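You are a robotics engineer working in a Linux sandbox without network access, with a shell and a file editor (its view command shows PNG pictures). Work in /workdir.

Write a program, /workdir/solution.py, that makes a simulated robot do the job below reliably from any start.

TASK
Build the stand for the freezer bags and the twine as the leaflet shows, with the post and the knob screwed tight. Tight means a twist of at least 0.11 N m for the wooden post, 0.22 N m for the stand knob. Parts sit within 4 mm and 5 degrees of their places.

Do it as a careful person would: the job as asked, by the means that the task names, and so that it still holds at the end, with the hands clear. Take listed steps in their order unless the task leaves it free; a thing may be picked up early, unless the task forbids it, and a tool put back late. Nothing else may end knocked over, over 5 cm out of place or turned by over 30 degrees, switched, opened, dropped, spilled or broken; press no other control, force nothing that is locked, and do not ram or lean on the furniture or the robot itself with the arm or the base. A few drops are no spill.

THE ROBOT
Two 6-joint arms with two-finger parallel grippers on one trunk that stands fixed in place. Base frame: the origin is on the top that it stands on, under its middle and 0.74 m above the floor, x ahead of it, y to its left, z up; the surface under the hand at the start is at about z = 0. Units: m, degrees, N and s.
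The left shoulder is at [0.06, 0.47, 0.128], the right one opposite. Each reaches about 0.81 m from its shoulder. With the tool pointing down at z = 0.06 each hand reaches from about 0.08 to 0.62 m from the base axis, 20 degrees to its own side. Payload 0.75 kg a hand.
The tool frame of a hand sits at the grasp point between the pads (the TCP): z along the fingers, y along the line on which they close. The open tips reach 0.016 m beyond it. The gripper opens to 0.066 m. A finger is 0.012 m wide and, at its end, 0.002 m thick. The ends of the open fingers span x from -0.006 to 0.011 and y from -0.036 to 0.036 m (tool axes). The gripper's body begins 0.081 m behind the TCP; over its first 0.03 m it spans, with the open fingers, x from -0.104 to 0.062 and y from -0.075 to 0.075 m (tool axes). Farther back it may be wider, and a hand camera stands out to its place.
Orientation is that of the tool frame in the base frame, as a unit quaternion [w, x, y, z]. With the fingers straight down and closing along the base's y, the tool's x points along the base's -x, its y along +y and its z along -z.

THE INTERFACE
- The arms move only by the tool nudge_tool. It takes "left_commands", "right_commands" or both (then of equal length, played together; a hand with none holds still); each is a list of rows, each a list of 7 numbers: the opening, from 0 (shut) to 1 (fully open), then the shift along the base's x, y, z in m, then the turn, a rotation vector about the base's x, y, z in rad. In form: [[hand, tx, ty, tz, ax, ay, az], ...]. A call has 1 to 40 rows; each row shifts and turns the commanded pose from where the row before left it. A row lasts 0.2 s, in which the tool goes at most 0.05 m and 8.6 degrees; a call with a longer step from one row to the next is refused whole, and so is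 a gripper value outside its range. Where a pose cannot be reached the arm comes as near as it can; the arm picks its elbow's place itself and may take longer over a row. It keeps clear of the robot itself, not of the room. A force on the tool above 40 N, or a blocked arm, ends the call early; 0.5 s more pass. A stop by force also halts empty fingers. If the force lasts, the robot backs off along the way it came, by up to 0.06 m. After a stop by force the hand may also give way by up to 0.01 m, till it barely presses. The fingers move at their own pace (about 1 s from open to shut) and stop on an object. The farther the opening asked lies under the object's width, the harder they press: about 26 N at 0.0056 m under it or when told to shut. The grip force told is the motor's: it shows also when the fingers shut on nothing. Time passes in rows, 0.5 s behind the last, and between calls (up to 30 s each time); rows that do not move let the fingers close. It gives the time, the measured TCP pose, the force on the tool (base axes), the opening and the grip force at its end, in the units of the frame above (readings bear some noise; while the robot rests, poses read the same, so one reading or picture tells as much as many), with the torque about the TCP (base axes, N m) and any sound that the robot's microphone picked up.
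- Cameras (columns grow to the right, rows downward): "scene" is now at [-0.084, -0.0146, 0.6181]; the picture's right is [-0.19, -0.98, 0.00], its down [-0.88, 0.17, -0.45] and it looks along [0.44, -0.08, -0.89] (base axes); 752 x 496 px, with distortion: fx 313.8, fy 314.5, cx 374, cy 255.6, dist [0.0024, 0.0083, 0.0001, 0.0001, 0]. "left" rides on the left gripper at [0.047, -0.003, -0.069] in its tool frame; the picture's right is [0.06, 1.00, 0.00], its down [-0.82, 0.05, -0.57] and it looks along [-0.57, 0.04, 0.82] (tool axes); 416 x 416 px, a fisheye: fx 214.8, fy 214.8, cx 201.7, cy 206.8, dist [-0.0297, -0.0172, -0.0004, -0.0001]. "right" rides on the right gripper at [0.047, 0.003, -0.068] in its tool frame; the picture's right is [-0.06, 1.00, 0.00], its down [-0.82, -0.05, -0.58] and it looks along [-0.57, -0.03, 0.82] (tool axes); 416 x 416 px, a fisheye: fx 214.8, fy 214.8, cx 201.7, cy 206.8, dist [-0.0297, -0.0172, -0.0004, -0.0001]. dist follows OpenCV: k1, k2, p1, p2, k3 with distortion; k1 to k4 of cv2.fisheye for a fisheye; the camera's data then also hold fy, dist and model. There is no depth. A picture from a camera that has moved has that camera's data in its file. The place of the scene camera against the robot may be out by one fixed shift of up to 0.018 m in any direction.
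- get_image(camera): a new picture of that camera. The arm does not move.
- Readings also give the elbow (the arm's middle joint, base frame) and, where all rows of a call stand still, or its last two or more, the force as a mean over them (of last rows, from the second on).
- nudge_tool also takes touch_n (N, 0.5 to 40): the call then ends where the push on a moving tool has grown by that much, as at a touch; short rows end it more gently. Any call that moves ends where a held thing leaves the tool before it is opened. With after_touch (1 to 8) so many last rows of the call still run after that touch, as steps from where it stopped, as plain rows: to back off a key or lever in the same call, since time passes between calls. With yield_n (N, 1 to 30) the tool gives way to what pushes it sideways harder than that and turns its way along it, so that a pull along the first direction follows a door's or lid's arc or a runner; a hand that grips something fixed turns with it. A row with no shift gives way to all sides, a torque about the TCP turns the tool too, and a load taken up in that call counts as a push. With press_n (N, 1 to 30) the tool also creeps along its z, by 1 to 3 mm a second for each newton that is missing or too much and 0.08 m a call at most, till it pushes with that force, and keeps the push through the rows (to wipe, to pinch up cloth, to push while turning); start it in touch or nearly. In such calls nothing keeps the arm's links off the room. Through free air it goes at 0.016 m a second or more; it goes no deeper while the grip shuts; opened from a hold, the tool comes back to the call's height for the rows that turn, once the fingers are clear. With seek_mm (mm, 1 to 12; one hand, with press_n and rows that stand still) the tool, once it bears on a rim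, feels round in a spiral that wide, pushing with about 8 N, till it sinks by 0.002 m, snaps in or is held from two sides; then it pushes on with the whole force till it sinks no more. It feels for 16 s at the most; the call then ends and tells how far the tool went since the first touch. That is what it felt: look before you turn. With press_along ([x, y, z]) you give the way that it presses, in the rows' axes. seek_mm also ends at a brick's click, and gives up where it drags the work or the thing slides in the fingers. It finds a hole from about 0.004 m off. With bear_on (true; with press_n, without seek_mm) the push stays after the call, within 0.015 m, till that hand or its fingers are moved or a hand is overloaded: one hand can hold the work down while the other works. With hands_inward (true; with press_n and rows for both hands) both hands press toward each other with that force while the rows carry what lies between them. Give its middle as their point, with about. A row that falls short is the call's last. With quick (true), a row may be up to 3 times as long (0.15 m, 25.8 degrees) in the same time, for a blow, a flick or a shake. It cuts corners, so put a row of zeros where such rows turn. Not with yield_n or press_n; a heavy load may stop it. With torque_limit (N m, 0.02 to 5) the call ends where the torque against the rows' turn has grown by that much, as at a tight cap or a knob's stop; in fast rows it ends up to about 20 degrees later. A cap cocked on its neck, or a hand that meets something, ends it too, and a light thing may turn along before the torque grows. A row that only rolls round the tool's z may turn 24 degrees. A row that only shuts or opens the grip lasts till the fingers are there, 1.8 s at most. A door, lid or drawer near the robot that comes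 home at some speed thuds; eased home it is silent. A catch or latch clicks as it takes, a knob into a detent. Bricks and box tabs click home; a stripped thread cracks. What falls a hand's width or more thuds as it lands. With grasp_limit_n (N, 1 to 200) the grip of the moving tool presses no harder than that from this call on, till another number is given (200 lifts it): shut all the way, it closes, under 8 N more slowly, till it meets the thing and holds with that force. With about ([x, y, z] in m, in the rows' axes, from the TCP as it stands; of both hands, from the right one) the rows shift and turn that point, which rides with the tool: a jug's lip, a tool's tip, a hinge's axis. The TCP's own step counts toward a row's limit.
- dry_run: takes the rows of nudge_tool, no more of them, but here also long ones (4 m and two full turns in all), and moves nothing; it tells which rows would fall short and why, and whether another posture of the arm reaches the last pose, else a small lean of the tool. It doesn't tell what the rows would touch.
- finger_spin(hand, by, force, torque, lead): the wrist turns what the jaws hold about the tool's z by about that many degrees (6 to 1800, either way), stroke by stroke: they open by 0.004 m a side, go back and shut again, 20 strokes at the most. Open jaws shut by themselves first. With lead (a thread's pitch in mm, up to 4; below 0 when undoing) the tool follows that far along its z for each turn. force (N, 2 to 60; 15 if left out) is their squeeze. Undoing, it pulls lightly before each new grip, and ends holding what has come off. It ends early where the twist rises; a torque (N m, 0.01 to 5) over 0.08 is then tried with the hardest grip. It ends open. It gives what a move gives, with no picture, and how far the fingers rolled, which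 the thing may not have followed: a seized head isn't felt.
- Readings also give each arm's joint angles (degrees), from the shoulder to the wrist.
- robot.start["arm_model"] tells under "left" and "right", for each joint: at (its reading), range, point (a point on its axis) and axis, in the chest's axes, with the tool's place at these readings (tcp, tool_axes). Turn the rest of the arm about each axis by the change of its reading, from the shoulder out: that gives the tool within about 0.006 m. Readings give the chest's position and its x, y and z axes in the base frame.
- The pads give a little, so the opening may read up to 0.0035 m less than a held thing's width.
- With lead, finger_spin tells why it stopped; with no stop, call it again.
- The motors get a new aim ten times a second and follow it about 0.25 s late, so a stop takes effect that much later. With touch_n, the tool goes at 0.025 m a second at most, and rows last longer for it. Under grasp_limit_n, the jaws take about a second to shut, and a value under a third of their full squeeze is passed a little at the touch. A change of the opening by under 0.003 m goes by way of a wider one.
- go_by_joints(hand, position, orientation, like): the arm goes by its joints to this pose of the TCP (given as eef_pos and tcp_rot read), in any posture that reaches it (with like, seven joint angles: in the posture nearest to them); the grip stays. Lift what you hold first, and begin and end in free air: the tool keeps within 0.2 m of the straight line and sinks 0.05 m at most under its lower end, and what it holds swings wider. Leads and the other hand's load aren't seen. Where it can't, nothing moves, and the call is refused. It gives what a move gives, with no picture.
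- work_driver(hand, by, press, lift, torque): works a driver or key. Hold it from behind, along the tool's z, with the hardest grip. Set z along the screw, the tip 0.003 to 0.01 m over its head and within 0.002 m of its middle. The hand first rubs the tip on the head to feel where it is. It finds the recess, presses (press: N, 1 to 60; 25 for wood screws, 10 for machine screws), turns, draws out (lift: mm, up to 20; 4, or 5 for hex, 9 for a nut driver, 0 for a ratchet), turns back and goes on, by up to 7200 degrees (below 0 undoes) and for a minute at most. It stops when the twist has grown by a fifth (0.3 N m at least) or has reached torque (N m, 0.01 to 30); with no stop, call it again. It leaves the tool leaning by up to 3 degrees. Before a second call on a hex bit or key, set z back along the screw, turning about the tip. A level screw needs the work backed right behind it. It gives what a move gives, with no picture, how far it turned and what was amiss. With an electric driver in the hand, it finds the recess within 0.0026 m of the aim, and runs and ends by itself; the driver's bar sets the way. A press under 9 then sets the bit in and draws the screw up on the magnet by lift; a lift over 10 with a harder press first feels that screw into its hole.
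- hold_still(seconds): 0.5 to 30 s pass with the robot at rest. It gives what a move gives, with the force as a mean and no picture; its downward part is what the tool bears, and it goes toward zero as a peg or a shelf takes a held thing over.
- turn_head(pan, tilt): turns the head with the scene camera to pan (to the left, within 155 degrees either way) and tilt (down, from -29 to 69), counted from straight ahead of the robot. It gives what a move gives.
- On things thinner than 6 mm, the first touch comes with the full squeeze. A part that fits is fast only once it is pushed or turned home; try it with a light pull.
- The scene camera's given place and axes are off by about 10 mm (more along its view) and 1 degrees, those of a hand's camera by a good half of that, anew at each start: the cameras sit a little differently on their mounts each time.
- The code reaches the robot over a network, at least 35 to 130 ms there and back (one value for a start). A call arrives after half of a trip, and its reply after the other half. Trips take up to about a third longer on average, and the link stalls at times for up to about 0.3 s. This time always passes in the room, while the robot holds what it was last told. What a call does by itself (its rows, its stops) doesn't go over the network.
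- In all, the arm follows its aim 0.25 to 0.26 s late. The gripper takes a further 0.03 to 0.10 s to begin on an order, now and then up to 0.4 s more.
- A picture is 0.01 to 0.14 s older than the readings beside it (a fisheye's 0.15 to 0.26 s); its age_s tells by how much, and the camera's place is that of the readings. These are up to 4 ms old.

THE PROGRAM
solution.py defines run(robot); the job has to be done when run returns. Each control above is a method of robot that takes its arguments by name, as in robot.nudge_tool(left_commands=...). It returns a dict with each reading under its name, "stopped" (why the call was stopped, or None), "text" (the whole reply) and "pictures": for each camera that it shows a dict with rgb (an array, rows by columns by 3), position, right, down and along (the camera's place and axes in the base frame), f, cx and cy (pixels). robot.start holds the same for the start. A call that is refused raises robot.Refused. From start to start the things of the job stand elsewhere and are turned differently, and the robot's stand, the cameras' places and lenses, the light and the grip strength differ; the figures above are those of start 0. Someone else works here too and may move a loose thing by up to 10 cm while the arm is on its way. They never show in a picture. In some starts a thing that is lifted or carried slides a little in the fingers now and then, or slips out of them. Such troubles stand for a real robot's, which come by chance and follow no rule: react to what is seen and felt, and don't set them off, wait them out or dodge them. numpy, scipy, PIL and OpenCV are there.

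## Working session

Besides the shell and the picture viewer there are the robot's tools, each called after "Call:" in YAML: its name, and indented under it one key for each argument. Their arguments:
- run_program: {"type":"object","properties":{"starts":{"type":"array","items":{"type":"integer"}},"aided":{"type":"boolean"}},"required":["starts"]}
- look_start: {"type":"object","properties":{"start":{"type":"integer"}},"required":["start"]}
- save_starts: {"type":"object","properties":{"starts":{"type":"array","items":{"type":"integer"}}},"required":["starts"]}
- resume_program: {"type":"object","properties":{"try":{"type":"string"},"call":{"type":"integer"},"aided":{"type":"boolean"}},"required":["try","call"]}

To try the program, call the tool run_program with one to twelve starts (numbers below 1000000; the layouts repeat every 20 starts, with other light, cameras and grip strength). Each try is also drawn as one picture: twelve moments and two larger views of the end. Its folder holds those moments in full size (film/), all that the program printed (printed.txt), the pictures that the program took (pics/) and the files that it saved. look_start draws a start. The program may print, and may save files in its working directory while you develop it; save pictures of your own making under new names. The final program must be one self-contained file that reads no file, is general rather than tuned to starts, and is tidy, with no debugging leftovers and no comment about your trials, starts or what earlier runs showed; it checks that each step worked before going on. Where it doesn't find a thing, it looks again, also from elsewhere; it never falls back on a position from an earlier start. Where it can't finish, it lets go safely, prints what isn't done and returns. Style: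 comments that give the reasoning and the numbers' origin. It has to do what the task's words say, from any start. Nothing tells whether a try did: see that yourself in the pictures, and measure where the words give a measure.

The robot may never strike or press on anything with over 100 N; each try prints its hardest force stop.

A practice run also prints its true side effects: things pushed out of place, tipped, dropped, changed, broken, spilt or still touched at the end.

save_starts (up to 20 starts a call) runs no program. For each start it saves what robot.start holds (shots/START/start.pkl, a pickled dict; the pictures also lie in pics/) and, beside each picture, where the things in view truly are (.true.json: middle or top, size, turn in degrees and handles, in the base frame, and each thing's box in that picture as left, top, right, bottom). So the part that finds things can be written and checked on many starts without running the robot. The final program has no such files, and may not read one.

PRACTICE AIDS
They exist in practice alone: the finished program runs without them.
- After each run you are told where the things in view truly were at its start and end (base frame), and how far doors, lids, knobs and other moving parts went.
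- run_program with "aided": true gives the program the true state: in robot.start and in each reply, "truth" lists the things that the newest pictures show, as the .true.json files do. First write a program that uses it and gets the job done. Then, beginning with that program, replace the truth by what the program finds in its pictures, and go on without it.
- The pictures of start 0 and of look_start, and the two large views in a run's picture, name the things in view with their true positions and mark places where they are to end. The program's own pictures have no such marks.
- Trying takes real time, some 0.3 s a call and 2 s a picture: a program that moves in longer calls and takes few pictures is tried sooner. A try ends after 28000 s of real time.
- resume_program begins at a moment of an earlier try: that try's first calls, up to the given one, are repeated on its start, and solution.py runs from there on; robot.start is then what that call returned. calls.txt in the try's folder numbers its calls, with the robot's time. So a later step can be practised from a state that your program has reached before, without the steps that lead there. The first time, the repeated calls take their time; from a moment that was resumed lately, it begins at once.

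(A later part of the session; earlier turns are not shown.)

View /workdir/v/a.png

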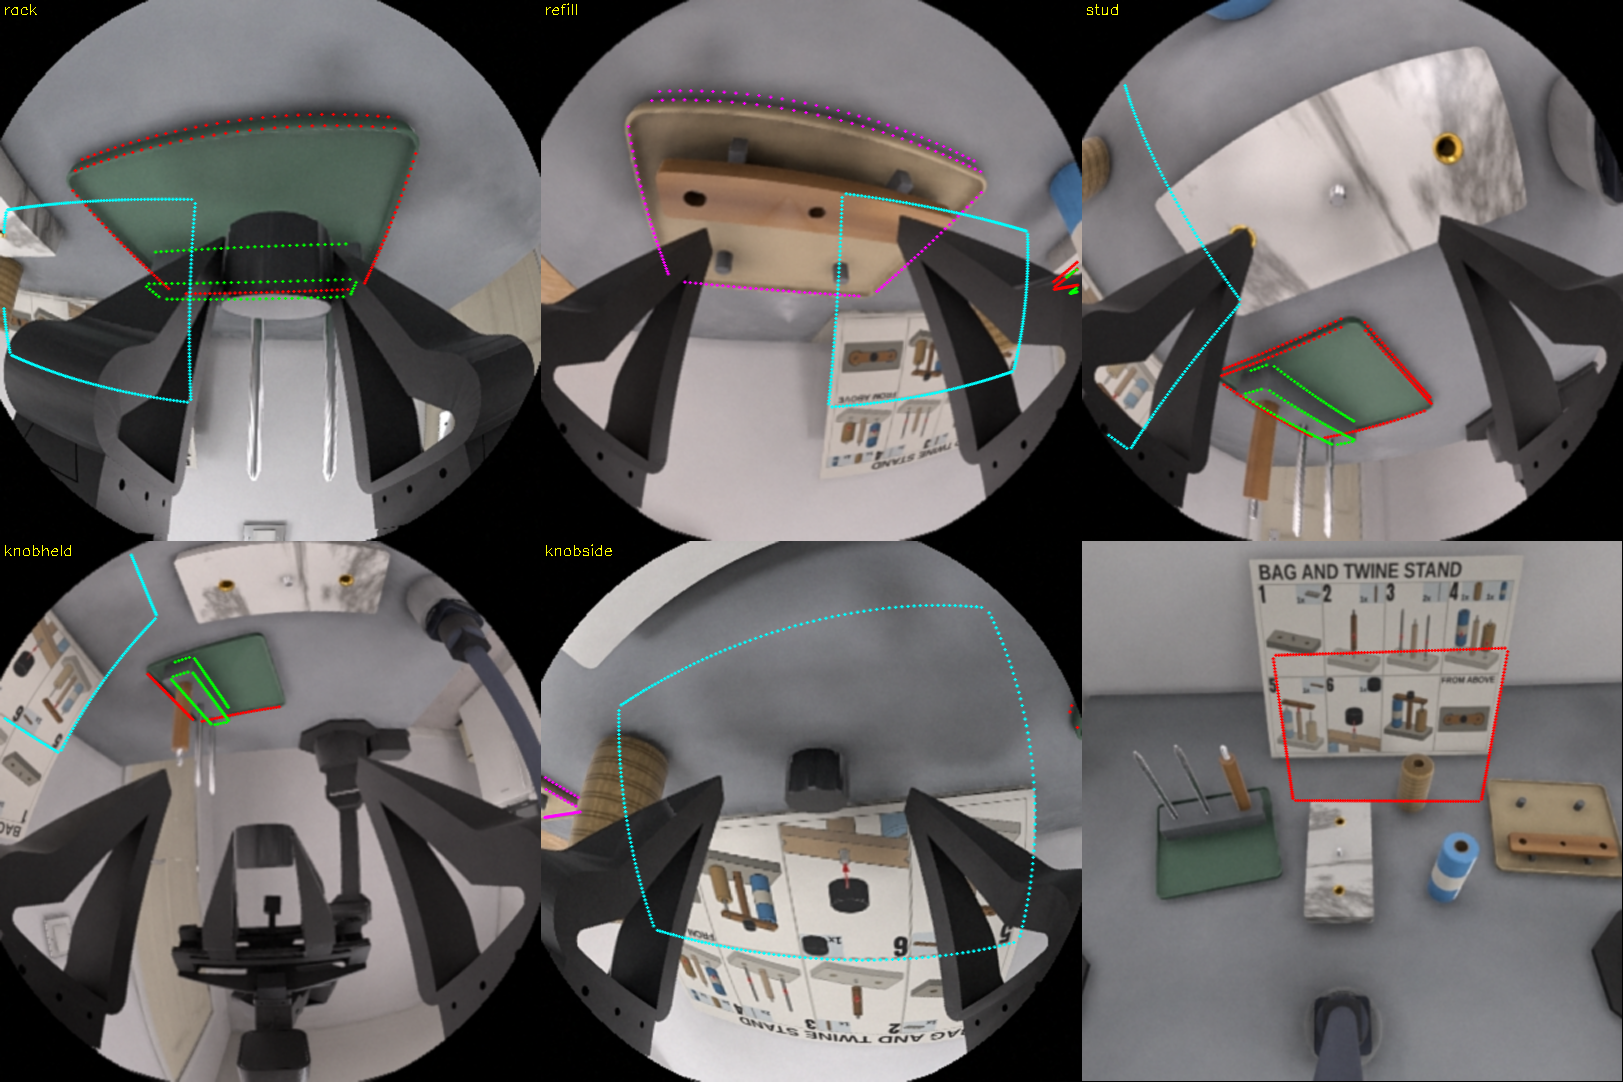

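```bash
cd /workdir && ls && cat build.sh && wc -l src/*.py && cat src/00* src/10_geometry.py src/20_camera.py
```

```text
build.sh
c.py
core0.py
dev.py
dv.py
e.py
e0.py
e_full.py
k.py
lib.py
mont.py
pics
runs
shots
solution.py
src
src_old
start0
t1.py
t2.py
t3.py
t3b.py
t4.py
t5.py
t6.py
t7.py
t8.py
v
vis0.py
#!/bin/sh
cd /workdir; cat src/*.py > k.py
if [ "$1" = dev ]; then shift; cat k.py dev.py "$@" > solution.py; else cp k.py solution.py; fi
python3 -c "import ast;ast.parse(open('solution.py').read())"
  127 src/10_geometry.py
  229 src/20_camera.py
  168 src/30_shapes.py
   55 src/35_hand.py
  131 src/40_find.py
  210 src/50_robot.py
  920 total
import cv2
import numpy as np
from numpy.linalg import inv
from scipy.sparse.csgraph import dijkstra
from scipy.spatial.transform import Rotation

# ---------------------------------------------------------------- geometry
# Poses are 4 x 4 matrices in the robot's base frame; lengths are in m, angles in rad.

X, Y, Z = np.eye(3)
FLAT = np.array([1.0, 1.0, 0.0])
DEG = np.pi / 180


def norm(v):
    return np.linalg.norm(v, axis=-1)


def unit(v):
    v = np.asarray(v, float)
    return v / np.maximum(norm(v), 1e-12)[..., None]


def rot(vector):
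    return cv2.Rodrigues(np.asarray(vector, float))[0]


def rotvec(matrix):
    return Rotation.from_matrix(matrix).as_rotvec()


def swing(a, b):
    """The shortest rotation vector that takes the direction a to b."""
    axis = np.cross(a, b)
    return unit(axis) * np.arctan2(norm(axis), np.dot(a, b))


def heading(v):
    return np.arctan2(v[..., 1], v[..., 0])


def pose(position=(0, 0, 0), axes=np.eye(3)):
    """One pose, or a stack of them."""
    T = np.zeros(np.broadcast_shapes(np.shape(position)[:-1], np.shape(axes)[:-2]) + (4, 4))
    T[..., :3, :3], T[..., :3, 3], T[..., 3, 3] = axes, position, 1
    return T


def spin(axis, angles):
    """Poses that turn about an axis through the origin."""
    K, angles = np.cross(np.eye(3), axis), np.asarray(angles)[..., None, None]
    return pose(axes=np.eye(3) + np.sin(angles) * K + (1 - np.cos(angles)) * (K @ K))


def apply(T, points):
    """Points carried by a pose; by a stack of poses, one set of points for each."""
    origin = T[..., None, :3, 3] if T.ndim > 2 else T[:3, 3]
    return np.asarray(points, float) @ np.swapaxes(T[..., :3, :3], -1, -2) + origin


def shifted(T, shift):
    return pose(T[..., :3, 3] + shift, T[..., :3, :3])


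def turned(T, vector, pivot):
    R = rot(vector)
    return pose(pivot - R @ pivot, R) @ T


def moved(T, step, pivot):
    """T turned by step[3:] about the pivot and then shifted by step[:3]."""
    return shifted(turned(T, step[3:], pivot), step[:3])


def gap(A, B, pivot):
    """The step for moved() that takes the pose A to B."""
    D = B @ inv(A)
    return np.r_[apply(D, pivot) - pivot, rotvec(D[:3, :3])]


def grid(*axes):
    return np.stack(np.meshgrid(*axes, indexing="ij"), -1).reshape(-1, len(axes))


# ---------------------------------------------------------------- kinematics
# Link lengths and ranges as robot.start["arm_model"] gives them. The six joints are waist,
# shoulder, elbow, forearm roll, wrist pitch and wrist roll, all counted as on the right arm.

SHOULDERS = {"left": np.array([0.06, 0.47, 0.128]), "right": np.array([0.06, -0.47, 0.128])}
UPPER_ARM, CRANK = np.hypot(0.3, 0.0596), np.arctan2(0.0596, 0.3)
FOREARM, HAND = 0.3, 0.1997
JOINT_LOW = np.array([-175, -104, 2, -175, -105, -175]) * DEG
JOINT_HIGH = np.array([175, 70, 178, 175, 126, 175]) * DEG
JOINT_AXES = np.array([Z, Y, Y, Z, Y, Z])
DOWN = np.diag([-1.0, 1.0, -1.0])


def chain(side, q):
    """The frames of the six joints, each turned by its own angle."""
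    waist, shoulder, elbow, twist, pitch, roll = np.moveaxis(q, -1, 0)
    frames = [pose(SHOULDERS[side]) @ spin(Z, waist)]
    for link in (spin(Y, shoulder + CRANK), pose(Z * UPPER_ARM) @ spin(Y, elbow - CRANK),
                 pose(Z * FOREARM) @ spin(Z, twist), spin(Y, pitch), spin(Z, roll) @ pose(Z * HAND)):
        frames.append(frames[-1] @ link)
    return frames


def forward(side, q):
    return chain(side, q)[-1]


def joints(side, T):
    """Joint angles for tool poses, elbow up. Out of reach gives the stretched arm."""
    w = T[..., :3, 3] - HAND * T[..., :3, 2] - SHOULDERS[side]
    bend = np.arccos(np.clip((norm(w) ** 2 - UPPER_ARM**2 - FOREARM**2) / (2 * UPPER_ARM * FOREARM), -1, 1))
    lift = np.arctan2(FOREARM * np.sin(bend), UPPER_ARM + FOREARM * np.cos(bend))
    waist, shoulder, elbow = heading(w), np.arctan2(norm(w[..., :2]), w[..., 2]) - lift - CRANK, bend + CRANK
    M = spin(Y, -shoulder - elbow) @ spin(Z, -waist) @ T
    return np.stack([waist, shoulder, elbow, heading(M[..., 2]), np.arccos(np.clip(M[..., 2, 2], -1, 1)),
                     np.arctan2(M[..., 2, 1], -M[..., 2, 0])], -1)


def aimed(bearing, lean, roll):
    """Tool axes: fingers down, leaned so that they point toward the bearing, then rolled."""
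    return rot(Z * bearing) @ rot(-Y * lean) @ DOWN @ rot(Z * roll)


# ---------------------------------------------------------------- pictures


def sample(image, pixels):
    """The image's values at pixel positions of any array shape."""
    flat = np.asarray(pixels, np.float32).reshape(-1, 2)
    count = len(flat)
    padded = np.pad(flat, ((0, -count % 256 if count else 256), (0, 0))).reshape(-1, 256, 2)
    values = cv2.remap(image, padded, None, cv2.INTER_CUBIC, borderMode=cv2.BORDER_REPLICATE)
    return values.reshape(-1, *image.shape[2:])[:count].reshape(pixels.shape[:-1] + image.shape[2:])


class View:
    """A picture with its lens and the camera's pose (axes: right, down, along)."""

    def __init__(self, picture):
        self.rgb = cv2.GaussianBlur(picture["rgb"].astype(np.float32), (0, 0), 0.6)
        axes = np.array([picture["right"], picture["down"], picture["along"]], float).T
        self.pose = pose(picture["position"], rot(rotvec(axes)))
        self.focal = np.array([picture["f"], picture["fy"]])
        self.centre = np.array([picture["cx"], picture["cy"]])
        self.dist = np.array(picture["dist"], float)
        self.fisheye = picture["model"] == "fisheye"
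        # Pixels that show nothing of the room: the border, a fisheye's black corners (its
        # image circle has a radius of 230 px) and, set by the arm, the fingers.
        self.blind = np.ones(self.rgb.shape[:2], np.float32)
        self.blind[3:-3, 3:-3] = 0
        if self.fisheye:
            self.blind[norm(self.pixels() - self.centre) > 222] = 1
        self.softened = {}

    def soft(self, blur):
        """The logarithm of the blurred picture, in which a contrast is the same in any light."""
        if blur not in self.softened:
            self.softened[blur] = np.log(cv2.GaussianBlur(self.rgb, (0, 0), blur / 2) + 6)
        return self.softened[blur]

    def likeness(self, colour):
        """For each pixel, how well (0 to 1) it suits a colour.

        A colour is a range each of lightness, redness and blueness. All three are counted from
        the grey table's, which takes out the lamp's and the camera's cast."""
        table = self.project(grid(np.arange(0, 0.5, 0.02), np.arange(-0.45, 0.45, 0.02), [0]))
        table = np.vstack([table[self.shows(table)], self.centre])
        red, green, blue = cv2.split(self.soft(1) - np.median(sample(self.soft(1), table), 0))
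        likeness = 1
        for value, (low, high), fade in zip(((red + green + blue) / 3, red - green, blue - green),
                                            colour, (0.25, 0.07, 0.08)):
            likeness = likeness * np.clip(1 - np.maximum(low - value, value - high) / fade, 0, 1)
        return likeness.astype(np.float32)

    @property
    def eye(self):
        return self.pose[:3, 3]

    def pixels(self):
        return np.moveaxis(np.indices(self.blind.shape)[::-1], 0, -1).astype(float)

    def project(self, points):
        x, y, z = np.moveaxis((np.asarray(points, float) - self.eye) @ self.pose[:3, :3], -1, 0)
        k = self.dist
        if self.fisheye:
            r = np.hypot(x, y) + 1e-12
            angle = np.minimum(np.arctan2(r, z), 1.5)
            scale = angle * np.polyval([*k[::-1], 1], angle**2) / r
            u, v = x * scale, y * scale
        else:
            z = np.maximum(z, 0.3 * np.hypot(x, y))
            a, b = x / z, y / z
            r2 = a * a + b * b
            scale = np.polyval([k[4], k[1], k[0], 1], r2)
            u = a * scale + 2 * k[2] * a * b + k[3] * (r2 + 2 * a * a)
            v = b * scale + 2 * k[3] * a * b + k[2] * (r2 + 2 * b * b)
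        return np.stack([u, v], -1) * self.focal + self.centre

    def rays(self, pixels):
        d = (np.asarray(pixels, float) - self.centre) / self.focal
        if self.fisheye:
            angle = r = norm(d)[..., None]
            for _ in range(8):
                angle = np.minimum(r / np.polyval([*self.dist[::-1], 1], angle**2), 1.5)
            local = np.concatenate([unit(d) * np.sin(angle), np.cos(angle)], -1)
        else:
            d = cv2.undistortPoints(d.reshape(-1, 1, 2), np.eye(3), self.dist).reshape(d.shape)
            local = unit(np.concatenate([d, np.ones_like(d[..., :1])], -1))
        return local @ self.pose[:3, :3].T

    def shows(self, pixels):
        return sample(self.blind, pixels) < 0.5

    def trace(self, outline):
        """An outline in the picture: its pixels and the unit normals that point outward."""
        points, along, outward = np.moveaxis(outline, -2, 0)[:3]
        pixels = self.project(points)
        normals = unit(self.project(points + 1e-4 * along) - pixels)[..., ::-1] * [-1, 1]
        side = np.sum((self.project(points + 1e-4 * outward) - pixels) * normals, -1)
        return pixels, normals * np.where(side < 0, -1, 1)[..., None]

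    def edges(self, pixels, normals, contrast, reach):
        """The likeliest edge within reach (px) along each normal: its offset and a weight.

        contrast is the direction in RGB in which the inside differs from the outside, or
        zero where any change of colour counts."""
        steps = np.arange(-reach - 1, reach + 1.1, 0.5)
        line = pixels[:, None] + steps[:, None] * normals[:, None]
        beside = normals[:, None, ::-1] * [-1, 1]
        profile = sum(sample(self.rgb, line + k * beside) for k in (-1, 0, 1)) / 3
        change = profile[:, :-2] - profile[:, 2:]
        slope = np.where(contrast.any(1)[:, None],
                         np.maximum(np.sum(change * contrast[:, None], -1), 0), norm(change))
        before, here, after = slope[:, :-2], slope[:, 1:-1], slope[:, 2:]
        steps = steps[2:-2]
        merit = ((here > before) & (here >= after)) * np.sqrt(here) * np.exp(-(steps / reach) ** 2 / 2)
        best = np.arange(len(pixels)), merit.argmax(1)
        bend = np.maximum(2 * here[best] - before[best] - after[best], 1e-6)
        offsets = steps[best[1]] + np.clip((after[best] - before[best]) / bend / 4, -0.25, 0.25)
        # Grain makes slopes of 2 to 3 grey levels a pixel; from 8 on an edge counts fully.
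        weights = np.clip((here[best] - 2.5) / 5.5, 0, 1) * (merit[best] > 0)
        return offsets, weights * self.shows(pixels + offsets[:, None] * normals)


# An outline is an array (n, 4, 3): for each of its samples the point, the direction along the
# edge, a direction out of the thing, and the expected contrast (see View.edges).

ANY, LIGHTER, DARKER, LESS_BLUE = np.zeros(3), unit([1, 1, 1]), unit([-1, -1, -1]), -Z


def line(a, b, count, outward, contrast=ANY):
    a, b = np.asarray(a, float), np.asarray(b, float)
    points = a + (b - a) * (np.arange(count)[:, None] + 0.5) / count
    return np.stack(np.broadcast_arrays(points, unit(b - a), outward, contrast), 1)


def arc(centre, radius, count, middle=0.0, half=np.pi, contrast=ANY):
    angles = middle + half * ((2 * np.arange(count) + 1) / count - 1)
    outward = np.stack([np.cos(angles), np.sin(angles), 0 * angles], 1)
    return np.stack(np.broadcast_arrays(centre + radius * outward, np.cross(Z, outward), outward, contrast), 1)


def placed(T, outline):
    """An outline taken from a thing's own frame to the pose T, or to each of a stack."""
    result = np.broadcast_to(outline, T.shape[:-2] + outline.shape).copy()
    result[..., :3, :] = outline[:, :3] @ np.swapaxes(T[..., None, :3, :3], -1, -2)
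    result[..., 0, :] += T[..., None, :3, 3]
    return result


def in_sight(eye, points, screens):
    """Which points none of the screening things hides, or nearly hides, from the eye."""
    shares = np.linspace(0.05, 0.99, 70)[:, None]
    rays = eye + (points - eye) * shares[..., None]
    slack = np.minimum(0.01 * shares, 0.25 * (1 - shares)) * norm(points - eye)
    seen = np.ones(len(points), bool)
    for thing in screens:
        seen &= (thing.distance(rays) > slack).all(0)
    return seen


def doubt(shifts, turns, axes=np.eye(3)):
    """The covariance of a step (see moved), from its spreads along and about the given axes."""
    frame = np.kron(np.eye(2), axes)
    return frame @ np.diag(np.r_[np.ones(3) * shifts, np.ones(3) * turns] ** 2 + 1e-12) @ frame.T


class Fit:
    """The pose at which a shape's outline lies on the picture's edges.

    covariance says how far the guess may be off, as a step about the pivot. support is the
    share of the visible outline that met an edge, count the number of such samples, and
    information the inverse covariance of what the picture alone says."""

    def __init__(self, view, shape, guess, covariance, pivot=None, screens=(), reach=5, step=np.zeros(6)):
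        pivot = guess[:3, 3] if pivot is None else pivot
        self.prior, self.step, self.pose = inv(covariance), step.copy(), moved(guess, step, pivot)
        for index, reach in enumerate(np.r_[np.geomspace(reach, 2, 4), 2]):
            if index % 3 == 0:
                whole = shape.outline(apply(inv(self.pose), view.eye))
                own = whole[in_sight(view.eye, apply(self.pose, whole[:, 0]), screens)]
            outline = placed(self.pose, own)
            points = outline[:, 0]
            pixels, normals = view.trace(outline)
            visible = view.shows(pixels)
            offsets, weights = view.edges(pixels, normals, outline[:, 3], reach)
            weights = weights * visible
            slopes = np.stack([np.sum((view.project(points + 1e-5 * axis) - pixels) * normals, 1) / 1e-5
                               for axis in (X, Y, Z)], 1)
            slopes = np.hstack([slopes, np.cross(points - pivot - self.step[:3], slopes)])
            for _ in range(4):
                misses = offsets - np.sum((view.project(apply(self.pose, own[:, 0])) - pixels) * normals, 1)
                # Single edges are good to 0.2 px, but neighbours err together: count 0.6 px.
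                trust = weights / (1 + (3 * misses / reach) ** 2) ** 2 / 0.6**2
                self.information = slopes.T @ (slopes * trust[:, None])
                self.step += np.linalg.solve(self.information + self.prior,
                                             slopes.T @ (trust * misses) - self.prior @ self.step)
                self.pose = moved(guess, self.step, pivot)
        self.count = np.sum(weights * (np.abs(misses) < 1))
        # A scrap of outline proves little, so at least 40 % of the whole counts as visible.
        self.support = self.count / max(visible.sum(), 0.4 * len(whole), 1)


def edge_merit(view, outlines, blur):
    """How well outlines (..., n, 4, 3) lie on edges when a few pixels (blur) don't matter."""
    image = view.soft(blur)
    pixels, normals = view.trace(outlines)
    change = sample(image, pixels - blur * normals) - sample(image, pixels + blur * normals)
    contrast = outlines[..., 3, :]
    step = np.where(contrast.any(-1), np.sum(change * contrast, -1), norm(change))
    # Capped, so that the whole outline counts for more than a few hard edges.
    return np.mean(np.clip(step / 0.5, -0.5, 1) * view.shows(pixels), -1)


def search(view, shape, guess, covariance, screens=(), pivot=None):
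    """A Fit whose guess may be many pixels off: it starts from the best of a cloud of poses."""
    pivot = guess[:3, 3] if pivot is None else pivot
    outline = placed(guess, shape.outline(apply(inv(guess), view.eye)))
    outline = outline[in_sight(view.eye, outline[:, 0], screens)]
    outline = placed(pose(-pivot), outline[::1 + len(outline) // 70])
    random, root = np.random.default_rng(0), np.linalg.cholesky(covariance)
    cloud = np.zeros((1, 6))
    for scatter, count, blur in ((1.2, 1500, 5), (0.35, 40, 3), (0.12, 30, 2)) if len(outline) else ():
        cloud = np.vstack([cloud, (cloud + scatter * random.normal(size=(count, *cloud.shape))).reshape(-1, 6)])
        steps = cloud @ root.T
        poses = pose(pivot + steps[:, :3], Rotation.from_rotvec(steps[:, 3:]).as_matrix())
        merit = edge_merit(view, placed(poses, outline), blur) - 0.002 * norm(cloud) ** 2
        cloud = cloud[np.argsort(-merit)[:15]]
    fits = [Fit(view, shape, guess, covariance, pivot, screens, 5, step) for step in (np.zeros(6), root @ cloud[0])]
    return max(fits, key=lambda fit: fit.count)

cat: 'src/00*': No such file or directory
```

```bash
cd /workdir && cat src/30_shapes.py src/35_hand.py
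```

```text
# ---------------------------------------------------------------- shapes
# A shape's frame sits in the middle of its underside, z up. Each gives the distance of points
# to it, and its outline as seen from an eye.


def solid(*beyond):
    """The distance to a solid, from how far a point lies beyond each pair of its faces."""
    return np.sqrt(sum(np.maximum(b, 0) ** 2 for b in beyond)) + np.minimum(np.max(beyond, 0), 0)


class Round:
    """A turned part: a cylinder, perhaps with a bore, or with a stud or a point on top."""

    def __init__(self, radius, body, height=None, top_radius=0.0, bore=0.0, pointed=False, contrast=ANY):
        self.radius, self.body, self.height = radius, body, height or body
        self.top_radius, self.bore, self.pointed, self.contrast = top_radius, bore, pointed, contrast
        self.width = 2 * radius

    def distance(self, p):
        r, z = np.hypot(p[..., 0], p[..., 1]), p[..., 2]
        return np.minimum(solid(r - self.radius, np.abs(z - self.body / 2) - self.body / 2),
                          solid(r - self.top_radius, np.abs(z - self.height / 2) - self.height / 2))

    def outline(self, eye):
        toward = heading(eye)
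        # The eye's rays graze the side at this angle from its own bearing.
        graze = np.arccos(min(self.radius / max(norm(eye[:2]), 1e-9), 1))
        pieces = []
        for angle in (toward - graze, toward + graze) if graze > 0.3 else ():
            side = rot(Z * angle)[:, 0]
            foot, top = side * self.radius, side * self.top_radius
            pieces.append(line(foot, foot + Z * self.body, int(self.body / 0.006), side, self.contrast))
            if self.top_radius:
                pieces.append(line((foot if self.pointed else top) + Z * self.body, top + Z * self.height, 4, side))
        for z, facing in ((0, eye[2] < 0), (self.body, eye[2] > self.body))[:1 if self.pointed else 2]:
            # Of a face that the eye sees, the far rim is the outline; of the other, the near one.
            middle, half = (toward + np.pi, np.pi - graze) if facing else (toward, graze)
            count = int(half * (3 + self.radius / 0.003))
            pieces.append(arc(Z * z, self.radius, count, middle, half, self.contrast))
            if facing and self.bore:
                pieces.append(arc(Z * z, self.bore, 14, contrast=DARKER))
        return np.concatenate(pieces)

    def balls(self):
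        """Spheres (x, y, z, radius) that fill it: a row along its axis, or rings if it is stout."""
        size = min(self.radius, 0.008)
        ring = arc(0 * Z, self.radius - size, 8 if self.radius > size else 1)[:, 0]
        heights = np.linspace(size, self.height - size, int(self.height / 0.012) + 1)
        return np.array([[x, y, z, size] for z in heights for x, y, _ in ring])


class Slab:
    """A flat block, long along its x, with holes (x, radius) on its middle line."""

    def __init__(self, length, width, height, holes=(), hole_contrast=DARKER):
        self.length, self.width, self.height = length, width, height
        self.holes, self.hole_contrast = holes, hole_contrast

    def distance(self, p):
        return solid(np.abs(p[..., 0]) - self.length / 2, np.abs(p[..., 1]) - self.width / 2,
                     np.abs(p[..., 2] - self.height / 2) - self.height / 2)

    def sides(self):
        """For each side: its outward direction, its foot's middle and half its straight span."""
        half = np.array([self.length, self.width, 0]) / 2
        return [(side, side * half, along * (0.95 * half - 0.003))
                for side, along in ((X, Y), (-X, Y), (Y, X), (-Y, X))]

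    def outline(self, eye):
        pieces = [arc(X * x + Z * self.height, radius, 16, contrast=self.hole_contrast)
                  for x, radius in self.holes]
        for side, foot, span in self.sides():
            top = foot + Z * self.height
            # A side face that shows as a sliver (0.3 to 4 px) blurs its two edges into one.
            face = norm(np.cross(unit(np.cross(foot - eye, span)), unit(np.cross(top - eye, span))))
            face *= np.sign((eye - foot) @ side)
            for middle in [top] if face < 0.0015 else [top, foot] if face > 0.018 else []:
                pieces.append(line(middle - span, middle + span, int(norm(span) / 0.0027), side))
        return np.concatenate(pieces)

    def balls(self):
        size = self.height / 2
        return grid(np.linspace(-1, 1, 15) * (self.length / 2 - size),
                    np.linspace(-1, 1, 3) * (self.width / 2 - size), [size], [size])


class Tray(Slab):
    """A floor with a low rim, of which only the upper edge shows well."""

    FLOOR = 0.004

    def distance(self, p):
        beyond = np.maximum(np.abs(p[..., 0]) - self.length / 2, np.abs(p[..., 1]) - self.width / 2)
        return np.minimum(solid(beyond, p[..., 2] - self.FLOOR),
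                          solid(np.abs(beyond + 0.003) - 0.003, p[..., 2] - self.height))

    def outline(self, eye):
        return np.concatenate([line(foot + Z * self.height - span, foot + Z * self.height + span, 24, side)
                               for side, foot, span in self.sides()])


class Thing:
    """A shape at a pose."""

    def __init__(self, shape, T):
        self.shape, self.pose = shape, T

    @property
    def foot(self):
        return self.pose[:3, 3]

    def distance(self, points):
        return self.shape.distance(apply(inv(self.pose), points))


class Group:
    """Things fixed to each other. The first ones give the outline; the others only take up room."""

    def __init__(self, outlined, others=()):
        self.outlined, self.others = list(outlined), list(others)

    def distance(self, p):
        return np.min([member.distance(p) for member in self.outlined + self.others], 0)

    def outline(self, eye):
        pieces = []
        for member in self.outlined:
            outline = placed(member.pose, member.shape.outline(apply(inv(member.pose), eye)))
            rest = [other for other in self.outlined + self.others if other is not member]
            pieces.append(outline[in_sight(eye, outline[:, 0], rest)])
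        return np.concatenate(pieces)


# ---------------------------------------------------------------- the kit
# Sizes are measured in close pictures. Colours are ranges for View.likeness.

SOCKET_X, BASE_TOP, STUD_TOP = 0.064, 0.026, 0.040
MARBLE = Slab(0.216, 0.104, 0.024, [(-SOCKET_X, 0.0086), (SOCKET_X, 0.0086)], LESS_BLUE)
YOKE = Slab(0.168, 0.036, 0.010, [(-SOCKET_X, 0.006), (0, 0.005), (SOCKET_X, 0.006)])
POST = Round(0.012, 0.140, 0.162, top_radius=0.004)
ROD = Round(0.005, 0.167, 0.177, top_radius=0.001, pointed=True)
ROLL = Round(0.023, 0.130, bore=0.009)
SPOOL = Round(0.025, 0.100, bore=0.009)
KNOB = Round(0.0177, 0.024, contrast=DARKER)

# The rack is part of its tray; the post and the two rods stand in it at these places.
RACK_PLACES = np.array([[-0.056, 0.04, Tray.FLOOR], [0.004, 0.04, Tray.FLOOR], [0.058, 0.04, Tray.FLOOR]])
POST_TRAY = Group([Thing(Tray(0.2, 0.19, 0.01), pose())], [Thing(Slab(0.178, 0.044, 0.034), pose(Y * 0.04))])
# The refill tray has two pegs, and two bars that bear the yoke.
BAR_TOP = 0.016
REFILL_TRAY = Group([Thing(Tray(0.21, 0.19, 0.01), pose())],
                    [Thing(Round(0.006, 0.02), pose([x, 0.04, 0])) for x in (-0.05, 0.05)]
                    + [Thing(Slab(0.01, 0.05, BAR_TOP), pose([x, -0.05, 0])) for x in (-0.035, 0.035)])
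# An A3 board that leans back by 28 degrees, and the prop behind it. Its frame is at its lower edge.
BOARD = spin(X, 62 * DEG) @ pose([0, 0.1485, -Tray.FLOOR])
LEAFLET = Group([Thing(Tray(0.42, 0.297, Tray.FLOOR), BOARD)], [Thing(Slab(0.42, 0.08, 0.2), pose(Y * 0.155))])

WHITE = (0.15, 2), (-0.08, 0.08), (-0.1, 0.08)
GREY = (-0.7, 0.3), (-0.08, 0.08), (-0.06, 0.1)
BLACK = (-3, -0.45), (-0.11, 0.08), (-0.06, 0.12)
BRASS = (-1.2, 0.6), (0, 0.3), (-2, -0.18)
WOOD = (-0.9, 0.3), (0.24, 0.5), (-0.7, -0.25)
TWINE = (-0.7, 0.35), (0.1, 0.23), (-0.5, -0.2)
BEIGE = (-0.3, 0.6), (0.04, 0.17), (-0.33, -0.14)
BLUE = (-0.7, 0.7), (-0.8, -0.22), (0.1, 0.6)
GREEN = (-0.9, 0.2), (-0.5, -0.15), (-0.3, -0.06)


# ---------------------------------------------------------------- the hand as its camera sees it

# The cameras' nominal places in the tool frame, from the robot's description.
MOUNTS = {"left": pose([0.0471, -0.0028, -0.068], rot([-0.4899, -0.4618, 1.4603])),
          "right": pose([0.047, 0.0028, -0.0677], rot([-0.4691, -0.498, 1.575]))}


class Fingers:
    """Both fingers at an opening, in the tool frame."""

    # Straight edges of one finger, triangulated from hand-camera pictures: both ends in mm
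    # (y from the pad), the number of samples, and the side on which the room shows.
    EDGES = [((6.1, 0.1, 16.1), (-0.5, 0.0, 16.0), 4, Z),
             ((-2.89, 0.28, 13.25), (-23.41, 5.93, -44.77), 24, -X),
             ((17.55, 22.82, -31.84), (8.73, 2.97, 12.77), 20, Z),
             ((8.81, 5.85, -38.9), (9.42, 7.95, -45.5), 6, -X),
             ((13.77, 6.95, -47.69), (18.67, 7.56, -52.94), 8, -Z),
             ((17.58, 7.82, -55.82), (8.04, 7.62, -55.91), 8, Z),
             ((-18.51, 7.49, -57.55), (-19.04, 7.71, -61.97), 4, -X)]
    # Corners of a hull round that finger, in the same frame.
    HULL = [(8, -0.5, 17), (-2, -0.5, 17), (8, 3, 17), (-28, 6, -57), (-20, 6, -80),
            (27, 6, -52), (27, 6, -80), (24, 34, -47), (24, 34, -80)]

    def __init__(self, width):
        self.width = width

    def both(self, millimetres):
        points = np.array(millimetres) / 1000 + Y * self.width / 2
        return points, points * [1, -1, 1]

    def outline(self, eye=None):
        return np.concatenate([line(*ends, count, outward, DARKER)
                               for a, b, count, outward in self.EDGES for ends in self.both([a, b])])

    def hide(self, view, tool):
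        """Marks the fingers as blind in their camera's view."""
        for corners in self.both(self.HULL):
            between = corners[:, None, None] + (corners - corners[:, None])[:, :, None] * np.linspace(0, 1, 5)[:, None]
            hull = cv2.convexHull(view.project(apply(tool, between.reshape(-1, 3))).astype(np.int32))
            cv2.fillConvexPoly(view.blind, hull, 1)
            cv2.polylines(view.blind, [hull], True, 1, 5)


def find_mount(view, side, width):
    """Where the camera truly sits on the tool (up to 13 mm off), from the open fingers."""
    view.pose = MOUNTS[side]
    fingers = Fingers(width)
    shifts = grid(*[np.arange(-0.016, 0.0161, 0.002)] * 3)
    outlines = np.repeat(fingers.outline()[None, ::2], len(shifts), 0)
    outlines[:, :, 0] += shifts[:, None]
    guess = pose(shifts[edge_merit(view, outlines, 4).argmax()])
    fit = Fit(view, fingers, guess, doubt(0.005, 0.6 * DEG), pivot=view.eye, reach=10)
    return inv(fit.pose) @ MOUNTS[side], fit.support
```

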